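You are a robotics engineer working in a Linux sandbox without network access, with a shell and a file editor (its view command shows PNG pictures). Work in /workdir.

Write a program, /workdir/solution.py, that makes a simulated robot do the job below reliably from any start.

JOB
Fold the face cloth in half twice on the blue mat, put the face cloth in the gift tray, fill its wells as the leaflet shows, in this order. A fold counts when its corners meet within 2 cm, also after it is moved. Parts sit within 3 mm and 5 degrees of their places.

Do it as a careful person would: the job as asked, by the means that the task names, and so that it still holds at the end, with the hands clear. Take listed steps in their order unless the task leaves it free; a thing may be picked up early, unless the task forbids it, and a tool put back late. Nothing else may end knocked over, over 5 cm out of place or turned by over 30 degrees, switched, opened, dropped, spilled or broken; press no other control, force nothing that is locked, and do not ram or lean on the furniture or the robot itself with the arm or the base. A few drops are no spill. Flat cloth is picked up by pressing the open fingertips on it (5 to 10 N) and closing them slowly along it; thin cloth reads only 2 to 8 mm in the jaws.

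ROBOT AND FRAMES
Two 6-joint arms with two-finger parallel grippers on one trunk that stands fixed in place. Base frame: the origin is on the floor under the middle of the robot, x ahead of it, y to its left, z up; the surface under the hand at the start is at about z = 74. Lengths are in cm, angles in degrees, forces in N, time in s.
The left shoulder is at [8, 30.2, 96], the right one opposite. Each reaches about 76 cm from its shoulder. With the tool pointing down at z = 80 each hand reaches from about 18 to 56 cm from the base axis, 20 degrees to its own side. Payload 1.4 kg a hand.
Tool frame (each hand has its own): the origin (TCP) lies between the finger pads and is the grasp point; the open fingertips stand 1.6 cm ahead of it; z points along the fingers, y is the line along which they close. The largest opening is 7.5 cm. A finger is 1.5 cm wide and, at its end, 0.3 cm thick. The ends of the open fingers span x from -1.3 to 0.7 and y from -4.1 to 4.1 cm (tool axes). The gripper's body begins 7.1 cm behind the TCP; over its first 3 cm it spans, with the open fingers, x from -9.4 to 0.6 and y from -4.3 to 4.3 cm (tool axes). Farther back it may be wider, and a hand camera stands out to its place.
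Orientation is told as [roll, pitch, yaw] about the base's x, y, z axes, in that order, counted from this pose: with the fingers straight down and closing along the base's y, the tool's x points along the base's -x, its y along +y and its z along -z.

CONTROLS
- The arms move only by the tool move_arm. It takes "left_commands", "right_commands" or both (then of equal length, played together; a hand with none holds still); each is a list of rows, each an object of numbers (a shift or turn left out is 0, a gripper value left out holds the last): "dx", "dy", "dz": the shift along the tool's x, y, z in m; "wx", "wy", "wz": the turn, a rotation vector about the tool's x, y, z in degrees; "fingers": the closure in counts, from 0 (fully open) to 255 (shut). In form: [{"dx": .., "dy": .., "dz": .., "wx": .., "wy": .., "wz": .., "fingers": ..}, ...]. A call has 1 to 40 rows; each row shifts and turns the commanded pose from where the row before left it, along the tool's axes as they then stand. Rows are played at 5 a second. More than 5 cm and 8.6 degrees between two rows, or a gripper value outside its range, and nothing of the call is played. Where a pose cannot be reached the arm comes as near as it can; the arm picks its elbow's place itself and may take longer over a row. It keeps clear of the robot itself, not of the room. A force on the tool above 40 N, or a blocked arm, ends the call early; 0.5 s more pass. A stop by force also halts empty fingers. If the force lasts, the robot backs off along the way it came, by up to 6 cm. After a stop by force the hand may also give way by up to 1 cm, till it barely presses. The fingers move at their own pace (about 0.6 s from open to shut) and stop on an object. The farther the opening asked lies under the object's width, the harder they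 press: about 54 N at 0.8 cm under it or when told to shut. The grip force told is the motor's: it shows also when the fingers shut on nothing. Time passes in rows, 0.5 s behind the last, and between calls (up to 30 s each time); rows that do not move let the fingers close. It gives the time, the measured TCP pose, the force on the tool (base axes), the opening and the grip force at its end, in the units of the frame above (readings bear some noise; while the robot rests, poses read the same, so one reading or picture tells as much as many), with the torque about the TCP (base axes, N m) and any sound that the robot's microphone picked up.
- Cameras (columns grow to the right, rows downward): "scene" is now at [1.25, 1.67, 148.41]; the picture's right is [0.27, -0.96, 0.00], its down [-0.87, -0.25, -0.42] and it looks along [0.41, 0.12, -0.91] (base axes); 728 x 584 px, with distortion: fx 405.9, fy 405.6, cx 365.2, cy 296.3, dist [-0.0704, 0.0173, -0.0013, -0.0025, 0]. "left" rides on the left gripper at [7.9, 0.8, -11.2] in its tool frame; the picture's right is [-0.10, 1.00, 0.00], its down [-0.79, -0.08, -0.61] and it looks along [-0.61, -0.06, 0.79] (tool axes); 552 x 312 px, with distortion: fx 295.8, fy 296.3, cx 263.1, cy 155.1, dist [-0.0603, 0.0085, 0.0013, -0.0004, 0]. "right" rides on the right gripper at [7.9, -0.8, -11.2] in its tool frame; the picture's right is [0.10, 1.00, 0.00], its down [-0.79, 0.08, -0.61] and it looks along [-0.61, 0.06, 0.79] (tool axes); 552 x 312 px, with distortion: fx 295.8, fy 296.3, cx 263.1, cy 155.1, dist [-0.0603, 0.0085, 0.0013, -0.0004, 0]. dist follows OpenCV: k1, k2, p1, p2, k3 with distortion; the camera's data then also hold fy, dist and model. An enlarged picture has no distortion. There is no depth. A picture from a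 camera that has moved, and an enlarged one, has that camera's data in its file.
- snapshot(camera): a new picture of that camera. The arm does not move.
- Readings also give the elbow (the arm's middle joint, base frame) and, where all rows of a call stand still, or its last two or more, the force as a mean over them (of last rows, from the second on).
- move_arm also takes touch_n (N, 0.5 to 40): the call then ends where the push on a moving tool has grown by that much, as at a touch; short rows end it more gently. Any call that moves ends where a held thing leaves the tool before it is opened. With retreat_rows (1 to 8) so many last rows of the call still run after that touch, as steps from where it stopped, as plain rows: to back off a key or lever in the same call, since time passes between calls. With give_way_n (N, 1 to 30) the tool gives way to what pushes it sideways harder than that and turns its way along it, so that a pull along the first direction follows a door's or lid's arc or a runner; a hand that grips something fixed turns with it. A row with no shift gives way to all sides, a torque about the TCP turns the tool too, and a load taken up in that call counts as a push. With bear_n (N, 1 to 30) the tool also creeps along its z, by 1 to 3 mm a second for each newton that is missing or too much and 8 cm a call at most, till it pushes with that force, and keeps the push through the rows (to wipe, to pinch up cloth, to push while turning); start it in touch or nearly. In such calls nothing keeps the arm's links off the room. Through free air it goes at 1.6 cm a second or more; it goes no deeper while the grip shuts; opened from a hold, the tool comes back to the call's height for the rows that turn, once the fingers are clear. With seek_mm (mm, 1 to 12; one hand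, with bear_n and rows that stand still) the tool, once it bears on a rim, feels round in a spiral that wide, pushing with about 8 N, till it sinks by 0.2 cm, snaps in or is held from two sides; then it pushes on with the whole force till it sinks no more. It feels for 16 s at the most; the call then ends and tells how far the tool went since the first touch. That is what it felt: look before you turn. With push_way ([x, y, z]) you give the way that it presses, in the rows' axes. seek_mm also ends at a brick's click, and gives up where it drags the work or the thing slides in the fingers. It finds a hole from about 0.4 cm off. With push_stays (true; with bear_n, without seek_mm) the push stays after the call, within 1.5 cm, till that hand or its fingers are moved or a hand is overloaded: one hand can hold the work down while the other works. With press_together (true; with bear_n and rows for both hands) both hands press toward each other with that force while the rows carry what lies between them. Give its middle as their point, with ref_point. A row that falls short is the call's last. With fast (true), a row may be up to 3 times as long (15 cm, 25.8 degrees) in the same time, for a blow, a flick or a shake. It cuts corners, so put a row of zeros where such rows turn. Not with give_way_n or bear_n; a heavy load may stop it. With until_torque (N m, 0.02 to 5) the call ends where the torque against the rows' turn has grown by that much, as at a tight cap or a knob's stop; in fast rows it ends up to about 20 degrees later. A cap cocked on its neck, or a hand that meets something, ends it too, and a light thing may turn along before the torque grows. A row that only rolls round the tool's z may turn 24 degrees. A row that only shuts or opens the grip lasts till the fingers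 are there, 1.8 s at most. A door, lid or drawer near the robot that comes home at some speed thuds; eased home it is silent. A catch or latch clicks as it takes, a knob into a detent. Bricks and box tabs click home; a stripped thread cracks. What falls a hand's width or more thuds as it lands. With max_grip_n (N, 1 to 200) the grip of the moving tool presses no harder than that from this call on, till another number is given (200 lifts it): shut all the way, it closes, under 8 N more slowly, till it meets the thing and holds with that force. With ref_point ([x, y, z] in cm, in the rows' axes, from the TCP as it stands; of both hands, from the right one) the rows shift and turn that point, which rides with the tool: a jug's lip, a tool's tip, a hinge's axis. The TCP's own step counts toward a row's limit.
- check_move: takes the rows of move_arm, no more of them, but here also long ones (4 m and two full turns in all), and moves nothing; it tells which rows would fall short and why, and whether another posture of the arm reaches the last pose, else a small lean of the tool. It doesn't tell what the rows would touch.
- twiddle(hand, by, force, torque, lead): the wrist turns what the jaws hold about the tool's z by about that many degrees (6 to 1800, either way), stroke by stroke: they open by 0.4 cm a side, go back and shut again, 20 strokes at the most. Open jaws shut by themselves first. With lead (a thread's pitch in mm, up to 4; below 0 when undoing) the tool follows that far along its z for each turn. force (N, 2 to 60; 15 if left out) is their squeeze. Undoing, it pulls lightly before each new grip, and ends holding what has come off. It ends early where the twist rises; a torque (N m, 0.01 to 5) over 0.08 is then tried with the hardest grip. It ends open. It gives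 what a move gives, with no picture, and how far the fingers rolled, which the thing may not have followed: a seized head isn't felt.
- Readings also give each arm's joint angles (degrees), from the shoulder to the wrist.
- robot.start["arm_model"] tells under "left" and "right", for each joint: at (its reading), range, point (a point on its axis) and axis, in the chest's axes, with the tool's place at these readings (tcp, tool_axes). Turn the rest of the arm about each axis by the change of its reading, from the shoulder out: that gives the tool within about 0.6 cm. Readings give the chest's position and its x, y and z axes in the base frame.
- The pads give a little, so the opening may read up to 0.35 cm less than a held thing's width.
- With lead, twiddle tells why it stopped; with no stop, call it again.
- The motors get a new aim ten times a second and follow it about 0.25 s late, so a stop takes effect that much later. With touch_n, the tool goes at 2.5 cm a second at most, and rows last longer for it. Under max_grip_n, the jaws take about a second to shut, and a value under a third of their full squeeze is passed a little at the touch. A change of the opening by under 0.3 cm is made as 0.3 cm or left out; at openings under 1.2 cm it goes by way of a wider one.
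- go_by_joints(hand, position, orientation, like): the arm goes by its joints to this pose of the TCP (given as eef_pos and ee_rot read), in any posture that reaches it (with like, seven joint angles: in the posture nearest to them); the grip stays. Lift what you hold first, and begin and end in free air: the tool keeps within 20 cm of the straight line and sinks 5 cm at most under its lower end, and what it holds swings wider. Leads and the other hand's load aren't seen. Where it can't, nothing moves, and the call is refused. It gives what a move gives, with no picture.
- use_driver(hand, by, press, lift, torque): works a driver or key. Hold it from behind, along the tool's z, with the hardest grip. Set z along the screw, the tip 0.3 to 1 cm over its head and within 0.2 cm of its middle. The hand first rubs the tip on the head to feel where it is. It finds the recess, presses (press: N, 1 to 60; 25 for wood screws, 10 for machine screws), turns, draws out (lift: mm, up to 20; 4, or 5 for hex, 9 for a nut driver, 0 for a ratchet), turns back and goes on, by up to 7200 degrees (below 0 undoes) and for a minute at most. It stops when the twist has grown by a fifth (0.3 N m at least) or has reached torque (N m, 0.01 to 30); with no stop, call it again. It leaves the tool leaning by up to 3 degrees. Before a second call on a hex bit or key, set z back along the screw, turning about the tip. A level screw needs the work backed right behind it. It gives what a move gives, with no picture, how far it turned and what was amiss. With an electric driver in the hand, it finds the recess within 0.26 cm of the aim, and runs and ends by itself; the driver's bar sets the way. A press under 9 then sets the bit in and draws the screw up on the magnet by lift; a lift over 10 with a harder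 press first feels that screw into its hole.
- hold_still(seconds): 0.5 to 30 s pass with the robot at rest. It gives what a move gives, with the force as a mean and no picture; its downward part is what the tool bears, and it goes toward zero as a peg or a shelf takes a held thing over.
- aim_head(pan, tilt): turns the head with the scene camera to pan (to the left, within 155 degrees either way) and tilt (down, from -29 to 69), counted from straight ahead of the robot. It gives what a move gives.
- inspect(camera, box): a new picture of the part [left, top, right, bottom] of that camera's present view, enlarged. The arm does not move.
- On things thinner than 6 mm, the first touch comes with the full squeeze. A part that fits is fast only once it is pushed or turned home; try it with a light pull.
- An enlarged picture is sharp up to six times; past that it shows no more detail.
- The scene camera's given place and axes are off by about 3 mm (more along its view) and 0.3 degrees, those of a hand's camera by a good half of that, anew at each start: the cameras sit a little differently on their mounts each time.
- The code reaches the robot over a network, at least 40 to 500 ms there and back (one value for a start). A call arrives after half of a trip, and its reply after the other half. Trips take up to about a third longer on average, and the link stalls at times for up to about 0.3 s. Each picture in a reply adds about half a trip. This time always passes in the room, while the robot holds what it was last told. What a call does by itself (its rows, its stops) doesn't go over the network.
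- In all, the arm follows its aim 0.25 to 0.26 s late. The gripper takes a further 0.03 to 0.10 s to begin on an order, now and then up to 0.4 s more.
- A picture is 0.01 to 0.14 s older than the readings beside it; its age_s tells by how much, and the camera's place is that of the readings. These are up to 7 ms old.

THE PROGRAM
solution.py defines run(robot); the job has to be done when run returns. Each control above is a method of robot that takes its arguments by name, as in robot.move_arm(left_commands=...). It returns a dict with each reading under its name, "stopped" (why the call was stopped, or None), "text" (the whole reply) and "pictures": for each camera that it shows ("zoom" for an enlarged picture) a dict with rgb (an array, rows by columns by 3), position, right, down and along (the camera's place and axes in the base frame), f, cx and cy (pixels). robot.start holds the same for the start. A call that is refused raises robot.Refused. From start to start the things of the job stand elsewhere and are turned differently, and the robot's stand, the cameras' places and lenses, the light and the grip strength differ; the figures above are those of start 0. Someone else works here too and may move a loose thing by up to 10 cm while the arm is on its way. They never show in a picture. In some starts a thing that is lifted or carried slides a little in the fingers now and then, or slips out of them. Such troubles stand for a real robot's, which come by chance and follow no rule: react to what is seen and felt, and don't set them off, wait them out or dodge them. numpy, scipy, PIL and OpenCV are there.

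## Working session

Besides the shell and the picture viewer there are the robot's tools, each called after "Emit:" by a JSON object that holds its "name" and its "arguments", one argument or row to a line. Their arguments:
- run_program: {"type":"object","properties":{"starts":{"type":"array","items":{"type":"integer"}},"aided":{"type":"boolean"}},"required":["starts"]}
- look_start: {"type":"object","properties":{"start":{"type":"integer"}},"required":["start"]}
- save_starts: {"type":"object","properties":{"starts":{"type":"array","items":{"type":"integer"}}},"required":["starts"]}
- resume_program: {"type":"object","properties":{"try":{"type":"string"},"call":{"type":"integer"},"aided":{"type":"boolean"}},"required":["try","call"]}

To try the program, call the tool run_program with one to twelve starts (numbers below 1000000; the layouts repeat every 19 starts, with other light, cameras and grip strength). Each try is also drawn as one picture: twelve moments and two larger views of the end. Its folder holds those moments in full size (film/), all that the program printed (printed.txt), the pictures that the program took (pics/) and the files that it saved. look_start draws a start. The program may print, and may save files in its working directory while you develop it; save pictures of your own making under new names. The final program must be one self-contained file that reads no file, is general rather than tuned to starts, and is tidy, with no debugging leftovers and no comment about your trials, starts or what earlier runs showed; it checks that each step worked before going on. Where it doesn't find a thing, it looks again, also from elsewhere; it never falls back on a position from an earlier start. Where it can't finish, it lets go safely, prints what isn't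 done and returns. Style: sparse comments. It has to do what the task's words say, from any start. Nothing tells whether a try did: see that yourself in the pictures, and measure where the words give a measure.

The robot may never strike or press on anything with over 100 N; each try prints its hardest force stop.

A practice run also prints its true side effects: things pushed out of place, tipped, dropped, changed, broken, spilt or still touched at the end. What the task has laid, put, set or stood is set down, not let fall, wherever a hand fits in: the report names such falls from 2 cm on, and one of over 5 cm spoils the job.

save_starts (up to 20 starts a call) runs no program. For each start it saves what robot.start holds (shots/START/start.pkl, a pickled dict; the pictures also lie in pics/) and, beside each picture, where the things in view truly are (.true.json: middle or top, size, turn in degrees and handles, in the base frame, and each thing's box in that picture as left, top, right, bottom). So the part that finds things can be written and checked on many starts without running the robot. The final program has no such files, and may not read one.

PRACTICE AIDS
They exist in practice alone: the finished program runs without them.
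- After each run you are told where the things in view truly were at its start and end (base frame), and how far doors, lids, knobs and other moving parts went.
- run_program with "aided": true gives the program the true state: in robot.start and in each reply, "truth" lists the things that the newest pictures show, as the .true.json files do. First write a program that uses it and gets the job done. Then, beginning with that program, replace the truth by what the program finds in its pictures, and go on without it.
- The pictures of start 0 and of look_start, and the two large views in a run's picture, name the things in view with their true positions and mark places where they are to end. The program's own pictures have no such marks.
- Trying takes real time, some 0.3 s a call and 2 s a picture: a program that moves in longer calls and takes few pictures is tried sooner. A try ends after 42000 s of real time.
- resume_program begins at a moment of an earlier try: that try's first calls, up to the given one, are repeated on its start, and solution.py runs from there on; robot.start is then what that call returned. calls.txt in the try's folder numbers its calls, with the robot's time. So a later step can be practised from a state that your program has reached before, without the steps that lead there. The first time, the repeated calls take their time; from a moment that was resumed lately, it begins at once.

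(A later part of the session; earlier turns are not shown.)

```bash
cd /workdir && python3 tools/t76.py 035; cat tools/t71.py; cat tools/t87.py | head -50
```

```text
035_209 one [ 0.8  1.4 -0.1  1.3] mat [0.6 1.3 0.  1.1 0.2 0.1] 1.4 d [-0.2 -0.5 -0.9 -1.4 -0.8 -1.6] 2.6
035_210 one [ 0.76  0.85 -0.44  0.93] mat [ 0.5  0.8 -0.4  1.8 -0.1  0.8] 1.9 d [-0.3 -0.2 -0.7 -0.9 -0.6 -1.1] 1.4
035_211 one [ 0.66  1.03 -0.15  1.19] mat [ 0.6  1.  -0.1  0.8  0.2  0.2] 1.2 d [-0.3 -0.5 -0.3 -0.7 -0.4 -0.9] 1.3
035_213 one [ 0.35  0.53 -0.08  0.9 ] mat [ 0.1  0.5 -0.7  0.4 -0.5 -0.4] 1.1 d [ 0.1 -0.4 -0.2 -0.8 -0.3 -1.1] 1.9
035_215 one [-0.   0.7 -0.2  0.6] mat [-0.4  0.7 -0.8  1.  -0.6 -0.3] 1.3 d [ 0.  -0.4  0.2 -0.4  0.  -0.6] 1.5
035_217 one [ 0.72  0.88 -0.38  0.71] mat [0.3 0.9 0.4 1.6 1.  0.4] 1.6 d [-0.  -0.2 -0.  -0.7 -0.3 -0.9] 1.4
035_219 one [0.78 0.92 0.08 1.  ] mat [ 0.5  0.9 -0.   0.8 -0.4 -0.3] 1.5 d [-0.4 -0.5 -0.7 -0.9 -0.1 -0.4] 1.2
035_220 one [ 0.33  0.63 -0.05  0.51] mat [-0.   0.7 -2.6  0.6 -3.2 -2.9] 4.8 d [ 0.1 -0.8 -0.  -1.6  0.9 -1.7] 5.1
035_222 one [ 0.35  0.24 -0.06  0.82] mat [ 0.2  0.3 -0.4 -0.  -0.1 -1.1] 1.4 d [-0.1 -0.4  0.1 -0.4  0.  -0.5] 1.6
035_223 one [ 0.7   1.2  -0.4   1.28] mat [ 0.4  1.2 -0.1  0.9  0.5  0.2] 1.2 d [ 0.2 -0.1 -0.1 -0.3 -0.1 -0.4] 1.3
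035_225 one [-0.32  0.59 -0.12  0.6 ] mat [-0.8  0.6 -0.3  0.8 -0.4 -0.6] 1.4 d [ 0.6  0.   0.2  0.   0.6 -0.2] 1.6
035_227 one [ 0.26  0.66 -0.1   0.44] mat [-0.4  0.6 -0.   1.6 -0.8 -0.2] 1.9 d [ 0.4 -0.4  0.2 -0.5  0.5 -0.9] 2.3
mat [ 0.12  0.79 -0.42  0.95 -0.34 -0.35] [0.43 0.27 0.74 0.5  0.98 0.9 ]
d [ 0.03 -0.36 -0.19 -0.7  -0.06 -0.86] [0.27 0.22 0.36 0.43 0.48 0.45]
now (np.float64(0.48409166855282826), np.float64(0.3958333333333333), np.float64(1.874683266812645))
static lead, moving lead, aside, end shift, end run [-0.27 -0.12  0.22  0.19  0.6 ] (np.float64(0.3926174446185278), np.float64(0.2916666666666667), np.float64(1.7331924226439526))
"""corners in the fold's own axes after each call of the second fold"""
import sys,re,pickle,numpy as np
for r in sys.argv[1:]:
    L=open('/workdir/'+r+'/log.txt').read().split('\n')
    st={}
    with open('/workdir/'+r+'/state.pkl','rb') as f:
        while True:
            try: st.update(pickle.load(f))
            except EOFError: break
    _,ahead,side=list(st.values())[0]
    i=[k for k,l in enumerate(L) if '== fold_twice' in l][0];j=[k for k,l in enumerate(L) if '== to_tray' in l][0]
    a=np.radians(ahead);M=np.array([[np.cos(a),np.sin(a)],[side*np.sin(a),-side*np.cos(a)]])
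    C=lambda l:np.array(eval(re.search(r'\[\[.*\]\]',l)[0]))
    c0=C([l for l in L if '== fold_once' in l][0]);u=c0[:,:2]@M.T;order=np.lexsort((c0[:,2],u[:,1]<u[:,1].mean()));order=order[[0,1,3,2]];o=C(L[i])[order[0],:2]
    print('#',r,'side',side,order)
    for l in L[i:j+1]:
        m=re.search(r' (\d+r) .*?([lr])\[([-\d. ]+)\] e(\[.*?\]) Fz(\S+) o(\S+)',l)
        if 'shortfall' in l and '<' in l or 'sighted' in l: print('     ',l[10:60])
        if '[[' in l and m and 'quad' not in l:
            c=C(l)[order];p=np.array(m[3].split(),float)
            print(m[1].rjust(3),m[2],'(%.1f %.1f %.1f)'%(*(M@(p[:2]-o)),p[2]-74),'o'+m[6],*('%d(%.1f %.1f %.1f)'%(k,*(M@(q[:2]-(o if k==1 else c[0,:2]))),q[2]-74) for k,q in zip((1,2,3,0),c)),re.search(r't(\d+\.\d)',l)[0])
"""the transfer's shift against the hand's sideways drift"""
import sys,glob,subprocess,re
sys.path.insert(0,'/workdir/tools')
from t76 import *
g=lambda l:np.array(re.findall(r'\((\S+) (\S+) (\S+)\)',l),float);rows=[]
for r in sorted(sum((glob.glob('data/r%s_*'%n) for n in sys.argv[1:]),[])):
    o,m,t=load(r);L=subprocess.run(['python3','tools/t71.py',r],capture_output=True,text=True).stdout.split('\n')
    k=[n for n,l in enumerate(L) if re.search(r'^ [78]r .* o[4567]\.\d\d',l)][-1];p=[n for n,l in enumerate(L) if l.startswith('10r')][0]
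    lean=re.search(r'lean (\S+)',[l for l in L if 'sighted' in l][-1])[1];H=lambda n:g(L[n])[0]
    low=[n for n in range(k) if re.match(r'1[01]r',L[n])][-1];d=t-m
    x=[H(p-1)[1],H(p)[1]-H(p-1)[1],H(k-1)[1]-H(low)[1],H(k)[1]-H(k-1)[1],H(k+1)[1]-H(k)[1],H(k-1)[2],H(k)[0]-H(k-1)[0],float(re.search(r' o(\S+)',L[k-1])[1]),g(L[p+2])[4,1]-m[3,1],m[3,1],H(p-1)[0],H(p)[2]]
    print(r[-7:],L[k][4],lean.rjust(3),np.array(x).round(1),d[1:,1].round(1),d[1:,0].round(1));rows.append(x+[d[3,1]])
X=np.array(rows)
print(*['%s %.2f'%(n,np.corrcoef(X[:,k],X[:,-1])[0,1]) for k,n in enumerate('at pinch_drift lay_drift open_drift lift_drift z open_a o held mat_b0 depth zpinch'.split())])
```

```bash
cd /workdir && python3 tools/t71.py data/r035_209 data/r035_213 data/r035_223 | cut -c1-150
```

```text
# data/r035_209 side 1 [1 2 3 0]
 1r r (-1.6 55.4 24.1) o7.50 1(0.0 0.0 0.3) 2(0.6 1.3 0.9) 3(0.0 1.1 1.5) 0(0.2 0.1 2.9) t77.0
22r r (3.0 -1.8 6.2) o7.50 1(0.0 0.0 0.3) 2(0.6 1.3 0.9) 3(0.0 1.1 1.5) 0(0.2 0.1 2.9) t77.0
          sighted right 0.55 [27.6 14.3 74. ] -4 lean 15
 1r r (2.5 -1.9 3.5) o7.50 1(0.0 0.0 0.3) 2(0.6 1.3 0.9) 3(0.0 1.1 1.5) 0(0.2 0.1 3.0) t77.0
 1r r (2.4 -1.9 3.5) o7.50 1(0.0 0.0 0.3) 2(0.6 1.3 0.9) 3(-0.1 1.1 1.5) 0(0.2 0.1 3.0) t77.0
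 7r r (2.5 -1.9 2.7) o7.50 1(0.1 -0.0 0.3) 2(0.6 1.4 0.9) 3(-0.1 1.1 1.5) 0(0.2 0.1 3.1) t77.1
 7r r (2.5 -1.9 2.7) o7.49 1(0.1 -0.0 0.3) 2(0.6 1.4 0.9) 3(-0.1 1.1 1.5) 0(0.2 0.1 3.1) t77.1
10r r (6.0 -2.0 2.8) o1.39 1(5.5 -0.8 0.6) 2(-0.5 1.6 2.1) 3(-1.0 1.2 2.6) 0(-0.6 0.6 3.7) t78.9
 1r r (5.9 -2.0 3.4) o1.34 1(5.5 -0.6 1.0) 2(-0.5 1.5 2.6) 3(-0.9 1.2 3.0) 0(-0.6 0.5 4.2) t79.3
11r r (11.4 -1.1 15.1) o1.32 1(11.1 -0.0 12.6) 2(-0.8 1.5 14.0) 3(-1.2 1.2 14.4) 0(-1.1 0.5 15.6) t90.8
 1r r (11.7 -1.4 16.6) o1.32 1(11.7 -0.2 14.0) 2(-0.9 1.5 15.3) 3(-1.3 1.2 15.8) 0(-1.3 0.6 17.0) t92.1
14r r (20.4 17.2 16.8) o1.32 1(20.5 18.4 14.5) 2(-0.7 1.6 15.8) 3(-1.2 1.3 16.2) 0(-1.2 0.7 17.4) t92.6
10r r (15.2 17.6 6.7) o1.32 1(15.3 18.9 4.4) 2(-0.7 1.6 5.7) 3(-1.2 1.3 6.1) 0(-1.2 0.7 7.3) t82.5
 7r r (14.5 17.5 5.4) o1.20 1(13.5 18.7 3.6) 2(0.5 1.6 5.3) 3(0.4 1.2 5.8) 0(1.1 0.6 6.7) t81.6
 1r r (13.7 17.6 4.8) o1.18 1(12.7 18.7 3.1) 2(0.6 1.6 4.9) 3(0.4 1.2 5.3) 0(1.3 0.6 6.2) t81.1
 1r r (13.5 17.7 4.3) o1.18 1(12.5 18.8 2.6) 2(0.7 1.6 4.4) 3(0.5 1.2 4.8) 0(1.3 0.6 5.7) t80.6
 7r r (11.3 17.8 4.8) o5.39 1(7.7 20.1 0.8) 2(0.9 0.5 3.8) 3(1.9 -0.0 6.2) 0(2.1 -1.0 6.5) t80.5
 5r r (11.5 17.8 10.7) o5.39 1(7.3 20.1 0.8) 2(0.5 0.8 1.3) 3(-0.9 -0.2 1.6) 0(-0.7 -1.5 2.7) t78.2
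 1r r (11.4 17.8 10.8) o3.99 1(7.3 20.1 0.8) 2(0.5 0.8 1.3) 3(-0.9 -0.2 1.6) 0(-0.7 -1.5 2.7) t78.2
 1r r (11.4 17.9 12.0) o3.99 1(7.3 20.1 0.8) 2(0.5 0.8 1.3) 3(-0.9 -0.2 1.6) 0(-0.7 -1.5 2.7) t78.2
21r r (-1.6 55.3 24.2) o3.99 1(7.3 20.1 0.8) 2(0.5 0.8 1.3) 3(-0.9 -0.2 1.6) 0(-0.7 -1.5 2.7) t78.2
# data/r035_213 side 1 [1 2 3 0]
 1r r (-6.5 39.1 23.7) o7.49 1(0.0 0.0 0.3) 2(0.1 0.5 0.9) 3(-0.7 0.4 1.4) 0(-0.5 -0.4 2.9) t77.0
24r r (2.2 -3.1 6.3) o7.49 1(0.0 0.0 0.3) 2(0.1 0.5 0.9) 3(-0.7 0.4 1.4) 0(-0.5 -0.4 2.9) t77.0
          sighted right 0.31 [28.3 -1.  74. ] 2 lean 0
 1r r (1.9 -3.0 3.7) o7.49 1(0.0 0.0 0.3) 2(0.1 0.5 0.9) 3(-0.7 0.4 1.4) 0(-0.5 -0.4 2.9) t77.0
 1r r (2.0 -2.9 3.6) o7.49 1(0.0 0.0 0.3) 2(0.1 0.5 0.9) 3(-0.7 0.4 1.4) 0(-0.5 -0.4 2.9) t77.0
 7r r (2.0 -2.9 2.8) o7.49 1(0.0 0.0 0.3) 2(0.1 0.5 0.9) 3(-0.7 0.4 1.5) 0(-0.3 -0.3 2.9) t76.9
 7r r (2.0 -2.8 2.5) o7.49 1(0.0 0.0 0.3) 2(0.1 0.5 0.9) 3(-0.7 0.4 1.5) 0(-0.2 -0.3 2.9) t76.9
10r r (5.3 -2.3 2.6) o1.29 1(3.3 -1.2 0.6) 2(0.2 1.6 1.8) 3(-0.1 1.3 2.9) 0(0.1 0.9 3.9) t78.5
 1r r (5.4 -2.4 3.4) o1.22 1(3.4 -1.2 1.3) 2(0.3 1.5 2.4) 3(-0.1 1.3 3.5) 0(0.1 0.8 4.6) t79.2
11r r (10.8 -2.6 15.6) o1.19 1(9.1 -1.6 12.9) 2(-0.0 1.7 14.1) 3(-0.5 1.5 15.3) 0(-0.7 0.7 16.5) t91.2
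 1r r (10.9 -2.6 16.6) o1.19 1(9.4 -1.4 14.0) 2(-0.1 1.6 15.1) 3(-0.7 1.3 16.3) 0(-0.8 0.6 17.5) t92.2
14r r (4.3 17.8 16.6) o1.19 1(3.1 19.0 14.2) 2(-0.0 1.6 15.3) 3(-0.5 1.5 16.5) 0(-0.7 0.8 17.8) t92.5
10r r (-0.9 18.2 6.4) o1.19 1(-2.0 19.5 4.1) 2(-0.0 1.6 5.2) 3(-0.5 1.5 6.4) 0(-0.7 0.7 7.6) t82.4
 7r r (-1.3 18.3 4.9) o1.12 1(-2.6 19.9 4.8) 2(0.4 1.2 4.9) 3(0.5 0.8 6.1) 0(1.3 0.1 7.0) t81.1
 1r r (-2.4 18.3 4.9) o1.12 1(-3.9 19.9 4.8) 2(0.5 1.3 5.0) 3(0.7 1.0 6.1) 0(1.5 0.1 7.0) t81.1
 1r r (-2.6 18.2 4.4) o1.12 1(-4.0 20.0 4.3) 2(0.4 1.3 4.5) 3(0.6 0.9 5.6) 0(1.4 0.1 6.5) t80.6
 7r r (-4.9 18.4 5.0) o5.41 1(-7.9 21.9 1.0) 2(0.2 0.0 1.5) 3(1.1 -0.3 5.8) 0(1.5 -1.2 6.0) t80.0
 5r r (-4.7 18.3 11.1) o5.38 1(-7.9 22.0 0.8) 2(0.2 0.1 1.4) 3(-1.0 -0.3 1.7) 0(-0.9 -1.5 2.6) t77.7
 1r r (-4.7 18.3 11.1) o3.99 1(-7.9 22.0 0.8) 2(0.2 0.1 1.4) 3(-1.0 -0.3 1.7) 0(-0.9 -1.5 2.6) t77.7
 1r r (-4.7 18.3 12.0) o3.99 1(-7.9 22.0 0.8) 2(0.2 0.1 1.4) 3(-1.0 -0.3 1.7) 0(-0.9 -1.5 2.6) t77.7
21r r (-6.8 39.2 24.1) o3.99 1(-7.9 22.0 0.8) 2(0.2 0.1 1.4) 3(-1.0 -0.3 1.7) 0(-0.9 -1.5 2.6) t77.7
# data/r035_223 side 1 [1 2 3 0]
 1r r (7.0 46.2 24.1) o7.49 1(0.0 0.0 0.3) 2(0.4 1.2 0.9) 3(-0.1 0.9 1.5) 0(0.5 0.2 2.8) t77.1
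18r r (3.4 -2.4 6.6) o7.49 1(0.0 0.0 0.3) 2(0.4 1.2 0.9) 3(-0.1 0.9 1.5) 0(0.5 0.2 2.8) t77.1
          sighted right 1.31 [27.   5.4 74. ] -13 lean 0
 1r r (2.1 -2.5 4.0) o7.49 1(0.0 0.0 0.3) 2(0.4 1.2 0.9) 3(-0.1 0.9 1.5) 0(0.5 0.2 2.8) t77.1
 1r r (1.9 -2.4 3.5) o7.49 1(-0.1 0.0 0.3) 2(0.5 1.1 0.9) 3(0.0 0.9 1.5) 0(0.5 0.2 2.7) t77.0
 1r r (1.9 -2.5 3.5) o7.49 1(-0.1 -0.1 0.3) 2(0.5 1.1 0.9) 3(-0.1 0.9 1.5) 0(0.6 0.3 2.7) t77.0
 1r r (1.9 -2.4 3.5) o7.49 1(-0.1 -0.1 0.3) 2(0.4 1.2 0.9) 3(-0.1 0.9 1.5) 0(0.6 0.3 2.7) t77.0
 7r r (1.9 -2.4 3.0) o7.49 1(-0.1 -0.1 0.3) 2(0.5 1.1 0.9) 3(-0.1 0.9 1.6) 0(0.6 0.3 2.8) t77.0
 7r r (1.9 -2.4 2.9) o7.49 1(-0.1 -0.1 0.4) 2(0.5 1.1 0.9) 3(-0.1 0.9 1.6) 0(0.6 0.3 2.8) t77.0
10r r (5.0 -1.6 3.2) o1.30 1(3.8 -0.3 1.9) 2(-0.5 1.4 2.1) 3(-0.7 1.0 2.6) 0(0.3 1.1 5.0) t79.3
 1r r (5.0 -1.7 3.8) o1.27 1(3.9 -0.3 2.4) 2(-0.5 1.3 2.6) 3(-0.8 0.9 3.1) 0(0.2 1.1 5.5) t79.8
12r r (11.6 -1.7 15.4) o1.25 1(10.3 -0.7 13.5) 2(-0.4 1.3 13.6) 3(-0.7 1.0 14.0) 0(-0.3 1.3 16.4) t91.1
 1r r (11.8 -1.8 16.8) o1.25 1(10.8 -0.6 15.0) 2(-0.5 1.3 15.1) 3(-0.8 1.0 15.5) 0(-0.4 1.2 17.9) t92.7
15r r (13.3 23.8 16.8) o1.25 1(12.3 24.9 15.3) 2(-0.2 1.3 15.2) 3(-0.5 1.1 15.7) 0(-0.0 1.2 18.3) t93.0
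10r r (8.2 24.4 6.7) o1.25 1(7.4 25.8 5.2) 2(-0.1 1.4 5.2) 3(-0.5 1.2 5.7) 0(0.0 1.3 8.2) t83.0
 7r r (7.8 24.5 5.1) o1.20 1(6.6 25.7 4.7) 2(0.1 1.4 5.0) 3(-0.0 1.2 5.5) 0(2.2 0.9 7.3) t81.3
 1r r (6.7 24.7 4.9) o1.20 1(5.5 26.0 4.6) 2(0.2 1.4 4.9) 3(0.1 1.2 5.4) 0(2.4 0.8 7.1) t81.1
 1r r (6.4 24.9 4.4) o1.17 1(5.2 26.1 4.1) 2(0.2 1.4 4.4) 3(0.1 1.2 4.9) 0(2.4 0.8 6.5) t80.5
 7r r (4.1 25.5 5.1) o5.41 1(0.4 27.9 1.0) 2(0.7 0.9 1.2) 3(1.9 0.2 5.5) 0(2.1 -0.6 6.0) t80.0
 5r r (4.3 25.3 11.1) o5.41 1(0.4 28.0 0.8) 2(0.8 1.0 1.2) 3(-0.1 0.6 1.9) 0(0.4 -0.3 2.8) t77.6
 1r r (4.4 25.3 11.2) o4.00 1(0.4 28.0 0.8) 2(0.8 1.0 1.2) 3(-0.1 0.6 1.9) 0(0.4 -0.3 2.8) t77.6
 1r r (4.3 25.2 12.0) o4.00 1(0.4 28.0 0.8) 2(0.8 1.0 1.2) 3(-0.1 0.6 1.9) 0(0.4 -0.3 2.8) t77.6
18r r (7.1 46.2 23.8) o4.00 1(0.4 28.0 0.8) 2(0.8 1.0 1.2) 3(-0.1 0.6 1.9) 0(0.4 -0.3 2.8) t77.6
```

```bash
cd /workdir && for n in 209 210 211 213 215 217 219 220 222 223 225 227; do grep "== to_tray" data/r035_$n/log.txt | grep -o "t7[0-9.]*" | tr '\n' ' '; done; echo; python3 tools/t87.py 035; cat tools/t27.py; ls runs/035_start209/pics | tail -8
```

```text
t78.2 t77.8 t78.3 t77.7 t78.0 t77.4 t77.6 t78.1 t78.1 t77.6 t77.5 t77.8 
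035_209 r  15 [-1.9 -0.1  0.1  0.1  0.   4.3 -2.2  1.2  0.4  0.1  2.5  2.8] [-0.5 -1.4 -1.6] [-0.2 -0.9 -0.8]
035_210 r   0 [-1.2  0.5  0.1  0.5 -0.1  4.4 -2.3  1.2  0.2  0.8  2.6  2.7] [-0.2 -0.9 -1.1] [-0.3 -0.7 -0.6]
035_211 l   0 [-3.2 -0.3 -0.1  0.1  0.1  4.4 -2.3  1.2  0.5  0.2  1.9  2.4] [-0.5 -0.7 -0.9] [-0.3 -0.3 -0.4]
035_213 r   0 [-2.8  0.5  0.   0.2 -0.1  4.4 -2.3  1.1  1.1 -0.4  2.   2.6] [-0.4 -0.8 -1.1] [ 0.1 -0.2 -0.3]
035_215 r   0 [-1.7  0.6 -0.1 -0.5  0.   4.3 -2.2  1.1  0.7 -0.3  2.   2.7] [-0.4 -0.4 -0.6] [0.  0.2 0. ]
035_217 r   0 [-2.   0.4  0.1  0.2  0.1  4.4 -2.3  1.3 -0.3  0.4  2.6  2.7] [-0.2 -0.7 -0.9] [-0.  -0.  -0.3]
035_219 l   0 [-3.8  1.  -1.4 -2.2  0.2  4.5  0.4  1.   1.7 -0.3  1.7  2.2] [-0.5 -0.9 -0.4] [-0.4 -0.7 -0.1]
035_220 r   0 [-3.6  0.4 -0.7 -0.8  0.1  4.3 -2.1  1.   0.5 -2.9  0.3  2.6] [-0.8 -1.6 -1.7] [ 0.1 -0.   0.9]
035_222 r   0 [-4.   0.4  0.3  0.3  0.1  4.4 -2.1  1.1  1.4 -1.1  1.6  2.7] [-0.4 -0.4 -0.5] [-0.1  0.1  0. ]
035_223 r   0 [-2.4  0.8  0.5  0.6 -0.2  4.4 -2.3  1.2  1.1  0.2  1.9  3.2] [-0.1 -0.3 -0.4] [ 0.2 -0.1 -0.1]
035_225 r   0 [-3.2  0.4  0.1  0.2 -0.1  4.3 -2.4  1.1  1.1 -0.6  2.5  2.3] [ 0.   0.  -0.2] [0.6 0.2 0.6]
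035_227 r   0 [-2.4  0.4  0.4 -0.1 -0.2  4.4 -2.5  1.1  0.1 -0.2  1.5  2.8] [-0.4 -0.5 -0.9] [0.4 0.2 0.5]
at -0.28 pinch_drift 0.50 lay_drift 0.04 open_drift -0.08 lift_drift -0.06 z 0.35 open_a 0.28 o -0.01 held 0.56 mat_b0 0.23 depth 0.24 zpinch -0.19
import sys;sys.path.insert(0,'/workdir/tools')
from lib import *
import numpy as np
ims=[]
for r in sys.argv[2:]:
    fs=sorted(glob.glob('/workdir/runs/%s/pics/*.png'%r))
    ims+=[Image.open(fs[int(k)]).convert('RGB') for k in sys.argv[1].split(',')]
sheet(ims,min(len(ims),int(os.environ.get('C',3))),w=int(os.environ.get('W',400)))
211_zoom.json
211_zoom.png
212_zoom.json
212_zoom.png
214_scene.json
214_scene.png
215_zoom.json
215_zoom.png
```

```bash
cd /workdir && C=4 W=420 python3 tools/t27.py -1 035_start209 035_start210 035_start211 035_start213 035_start217 035_start223 035_start225 035_start227; grep -n "def sheet" -A12 tools/lib.py
```

```text
9:def sheet(ims,cols,path='/workdir/pics/a.png',w=None):
10-    import numpy as np
11-    ims=[Image.fromarray(np.asarray(i)) if not isinstance(i,Image.Image) else i for i in ims]
12-    if w: ims=[i.resize((w,int(i.height*w/i.width)),Image.LANCZOS) for i in ims]
13-    W=max(i.width for i in ims);rows=[ims[k:k+cols] for k in range(0,len(ims),cols)]
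14-    H=[max(i.height for i in r) for r in rows]
15-    S=Image.new('RGB',(W*min(cols,len(ims)),sum(H)))
16-    for j,r in enumerate(rows):
17-        for k,i in enumerate(r): S.paste(i,(W*k,sum(H[:j])))
18-    S.save(path)
19-def asview(d,V):
20-    v=V.__new__(V); v.__dict__.update(d); return v
21-def timed_pics(r):
```

View /workdir/pics/a.png

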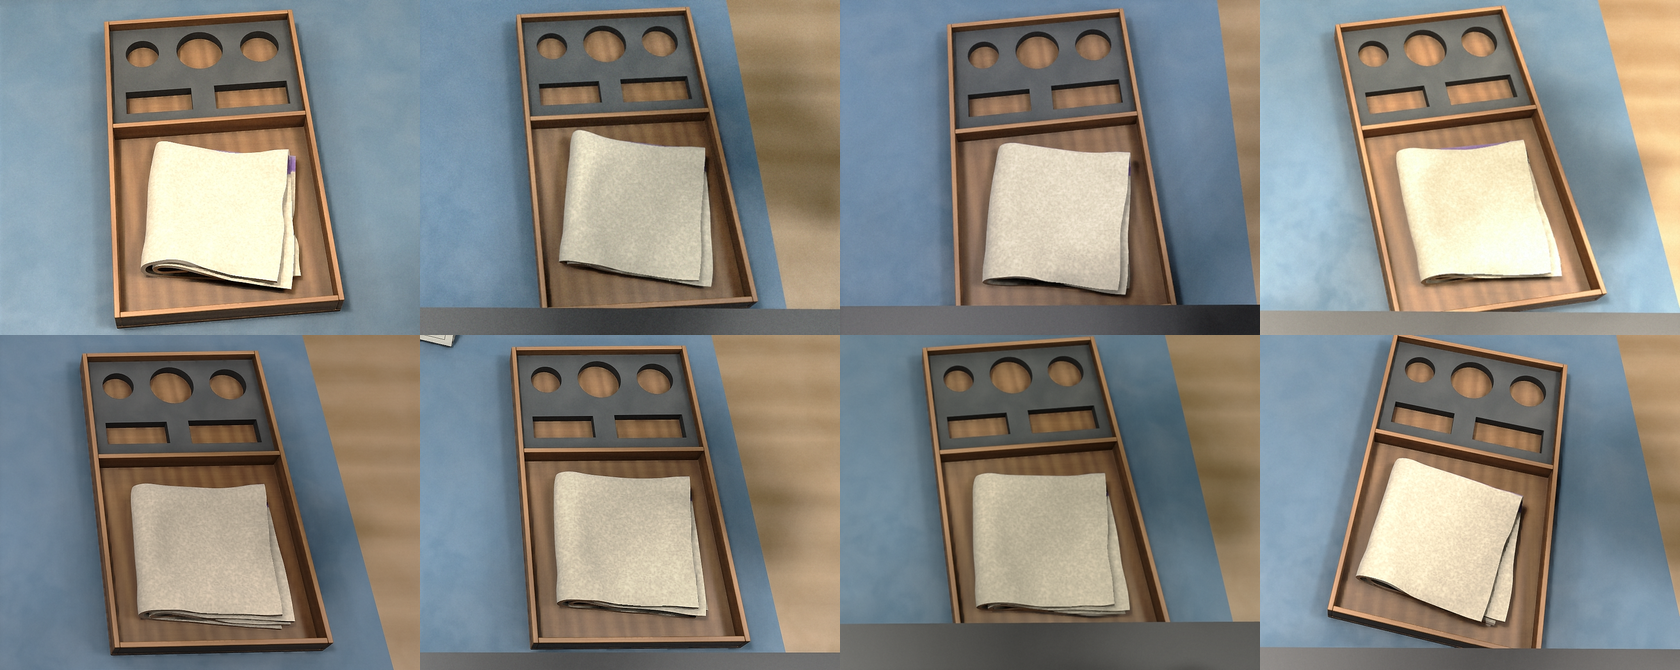

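```bash
cd /workdir && grep -n "STACK\|from_end\|FROM" exp/e11.py exp/e12.py | head -20; cat tools/t78.py | head -40
```

```text
exp/e11.py:50:    up, down = self.STACK_UP, self.STACK_DOWN
exp/e11.py:59:    hold = max((Hold(*how, edge, inward) for how in self.ways), key=lambda h: min(h.ease(self.room, self.STACK.stages + up[-1:] + down[:2] + self.STACK_DROP)[0], 1.2) - abs(h.lean) / 60)
exp/e11.py:60:    ease = hold.ease(self.room, self.STACK.stages + up[-1:] + down[:2])[0]
exp/e11.py:65:    self.hover(hold, self.STACK)
exp/e11.py:66:    self.pinch(hold, self.STACK)
exp/e11.py:82:        self.let_go([over], self.STACK_DROP)
exp/e12.py:9:    self.STACK_FROM_END = far
exp/e12.py:10:    pinch = Pinch(6.0, 10, 5, 2.0, 10) if soft else Folder.STACK
exp/e12.py:12:    up, down = self.STACK_UP, self.STACK_DOWN
exp/e12.py:13:    hold = max((Hold(*how, edge, inward) for how in self.ways), key=lambda h: min(h.ease(self.room, self.STACK.stages + up[-1:] + down[:2] + self.STACK_DROP)[0], 1.2) - abs(h.lean) / 60)
exp/e12.py:14:    ease = hold.ease(self.room, self.STACK.stages + up[-1:] + down[:2])[0]
"""second fold: flap and landing"""
import sys,glob,subprocess,re,numpy as np
np.set_printoptions(precision=1,suppress=True,linewidth=200)
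g=lambda l:np.array(re.findall(r'\((\S+) (\S+) (\S+)\)',l),float)
for r in sorted(sum((glob.glob('data/r%s_*'%n) for n in sys.argv[1:]),[])):
    L=subprocess.run(['python3','tools/t67.py',r],capture_output=True,text=True).stdout.strip().split('\n')
    side=L[0].split()[3];S=[l for l in L if 'sighted' in l];L=[l for l in L[1:] if re.match(r' ?\d+r',l)]
    o=[float(re.search(r' o(\S+)',l)[1]) for l in L]
    p=[n for n,l in enumerate(L) if l.startswith('10r') and o[n]<1.5 and o[n-1]>4][-1]
    k=[n for n in range(p,len(L)) if o[n]>4][0]
    a,b,c,d,e=g(L[p-1]),g(L[p]),g(L[k-1]),g(L[k]),g(L[-1])
    raw=open(r+'/log.txt').read();raw=raw[raw.index('== fold_once'):raw.index('== fold_twice')]
    s=re.findall(r'sighted \w+ (\S+) .* lean (\S+)',raw);on=re.search(r'onto_end (\S+)',raw)
    print(r[-7:],side.rjust(2),L[0][4],'lean',s[-1][1].rjust(3),'n',len(s),'sight',s[-1][0].rjust(5),'depth %.1f'%(a[0,1]+2.43-a[4,1]),'flap %.1f'%(27.7-(b[1,1]-b[0,1]-0.35)),'drag %4.1f'%(b[1,1]-a[1,1]),'o%.2f'%o[p+1],
      'onto',on[1].rjust(5) if on else '','hand %.1f z%.1f'%(c[0,1]-c[2,1],c[0,2]),'held %4.1f %4.1f'%tuple(c[3:,1]-c[0,1]),'open %4.1f %4.1f'%tuple(d[3:,1]-c[0,1]),'land %.1f %.1f'%tuple(e[3:,1]-c[0,1]),'err %4.1f'%((e[3,1]+e[4,1]-e[1,1]-e[2,1])/2),'sum %.1f'%(e[3,1]-e[4,1]+e[2,1]-e[1,1]),L[-1][-5:])
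```

```bash
cd /workdir && sed -n 1,60p exp/e12.py | cut -c1-200; sed -n 44,58p exp/e11.py | cut -c1-200; python3 tools/t78.py 035
```

```text
def corners(f, tag):
    f.worker.snap()
    log('##', tag, cloth(), rel(f.ahead))


def transfer(self, soft, far):
    w = self.worker
    self.STACK_FROM_END = far
    pinch = Pinch(6.0, 10, 5, 2.0, 10) if soft else Folder.STACK
    edge, inward, middle = self.near_edge(self.quad(4, CLOTH_SIDE / 2))
    up, down = self.STACK_UP, self.STACK_DOWN
    hold = max((Hold(*how, edge, inward) for how in self.ways), key=lambda h: min(h.ease(self.room, self.STACK.stages + up[-1:] + down[:2] + self.STACK_DROP)[0], 1.2) - abs(h.lean) / 60)
    ease = hold.ease(self.room, self.STACK.stages + up[-1:] + down[:2])[0]
    log('## transfer', soft, far, hold.hand.name, hold.flip, hold.lean, ease)
    if ease < 0.3:
        return
    self.hover(hold, pinch)
    self.pinch(hold, pinch)
    self.carry([hold], up)
    over = hold.moved(edge - way(inward)[:2] * 0.6, inward)
    self.carry([over], down)
    self.unpinch(over)
    corners(self, 'after %s %s' % (soft, far))


def _run(robot):
    n = layout(robot)
    w = Worker(robot)
    f = Folder(w)
    w.get_ready()
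    f.done = 0
    steps = f.fold_once, f.fold_twice
    for tries in range(5):
        try:
            if f.done < 2:
                w.survey()
                steps[f.done]()
                f.done += 1
        except Mishap as m:
            log('## mishap', m)
            f.back_off()
    for k in (n % 4, (n % 4) ^ 1 if n % 8 < 4 else (n % 4) ^ 2):
        try:
            transfer(f, k % 2, (7.0, 4.2)[k // 2])
        except Mishap as m:
            log('## mishap', m)
            f.back_off()
    f.quad(4, CLOTH_SIDE / 2)
    w.park(hold.hand)
    corners(self, 'knocked')


def transfer(self, where, pinned):
    w, quad = self.worker, self.quad(4, CLOTH_SIDE / 2)
    up, down = self.STACK_UP, self.STACK_DOWN
    if where == 'corner':
        edge = quad[0 if self.side > 0 else 3]
        inward = heading(quad.mean(0) - edge)
        up = [(8, 4.5, 25, 1.2), (12, 10, 25, 1.2), (14, 19, 25, 1.2)]
        down = [(18, 19, 25, 1.2), (18, 13, 25, 1.2), (10.5, 6.5, 25, 1.2), (8, 4.5, 25, 1.2)]
    else:
        quad = np.roll(quad, self.side - 1 if where == 'open' else 1, 0)
        edge, inward = quad[:2].mean(0), heading(quad[1] - quad[0]) + 90
035_209  1 l lean   0 n 1 sight  0.77 depth 3.8 flap 4.2 drag  0.0 o0.63 onto  0.07 hand -3.0 z4.6 held  0.8 -3.1 open  2.1  0.9 land 2.8 1.8 err -0.0 sum 2.3 t77.0
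035_210  1 l lean   0 n 1 sight  0.28 depth 4.7 flap 5.1 drag -0.1 o0.71 onto  0.23 hand -2.3 z4.6 held  1.1 -3.1 open  2.3  0.7 land 3.3 2.3 err  0.9 sum 1.8 t77.2
035_211  1 l lean   0 n 1 sight  0.52 depth 4.0 flap 4.4 drag -0.2 o0.74 onto  0.12 hand -2.9 z4.6 held  1.1 -2.3 open  2.1  1.0 land 2.7 2.1 err -0.0 sum 1.6 t77.0
035_213  1 l lean  15 n 1 sight  0.85 depth 3.9 flap 4.1 drag  0.0 o0.66 onto -0.01 hand -2.6 z4.6 held  1.2 -3.4 open  2.1  0.8 land 2.5 1.7 err -0.2 sum 1.3 t77.0
035_215  1 l lean   0 n 1 sight  0.49 depth 4.6 flap 4.9 drag  0.0 o0.65 onto  0.16 hand -2.3 z4.6 held  0.5 -3.4 open  2.1  0.7 land 2.6 1.3 err  0.0 sum 2.0 t77.1
035_217  1 l lean   0 n 1 sight  0.80 depth 3.8 flap 4.4 drag -0.0 o0.64 onto -0.09 hand -2.9 z4.8 held  1.1 -2.9 open  2.9  1.3 land 3.6 2.4 err  0.6 sum 2.1 t77.0
035_219  1 l lean   0 n 1 sight  0.66 depth 3.0 flap 3.4 drag -0.3 o0.71 onto  0.01 hand -3.8 z4.5 held  1.9 -2.3 open  3.3  2.4 land 3.7 2.6 err -0.2 sum 2.0 t77.2
035_220  1 l lean  30 n 3 sight  0.09 depth 1.4 flap 3.8 drag  0.0 o0.78 onto  0.28 hand -4.1 z4.4 held  1.1  0.8 open  3.7  0.7 land 4.1 0.5 err -1.5 sum 4.4 t78.2
035_222  1 l lean   0 n 1 sight  0.67 depth 3.5 flap 3.6 drag -0.1 o0.68 onto -0.14 hand -3.7 z4.6 held  1.7 -0.5 open  2.6  1.7 land 3.4 2.3 err -0.7 sum 1.4 t77.0
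035_223  1 l lean   0 n 1 sight  0.49 depth 4.0 flap 4.6 drag -0.1 o0.70 onto  0.11 hand -2.6 z4.6 held  0.9 -2.7 open  1.7  0.7 land 2.4 1.7 err -0.1 sum 1.9 t77.1
035_225  1 l lean   0 n 1 sight  0.42 depth 3.5 flap 3.8 drag  0.0 o0.76 onto -0.08 hand -3.4 z4.7 held  1.8 -2.5 open  2.9  1.3 land 3.7 2.3 err -0.2 sum 2.0 t77.4
035_227  1 l lean   0 n 2 sight -0.50 depth 3.7 flap 4.2 drag  0.0 o0.67 onto -0.10 hand -3.6 z4.5 held -2.0 -3.3 open  3.4  2.2 land 4.6 2.9 err  0.4 sum 2.3 t77.4
```

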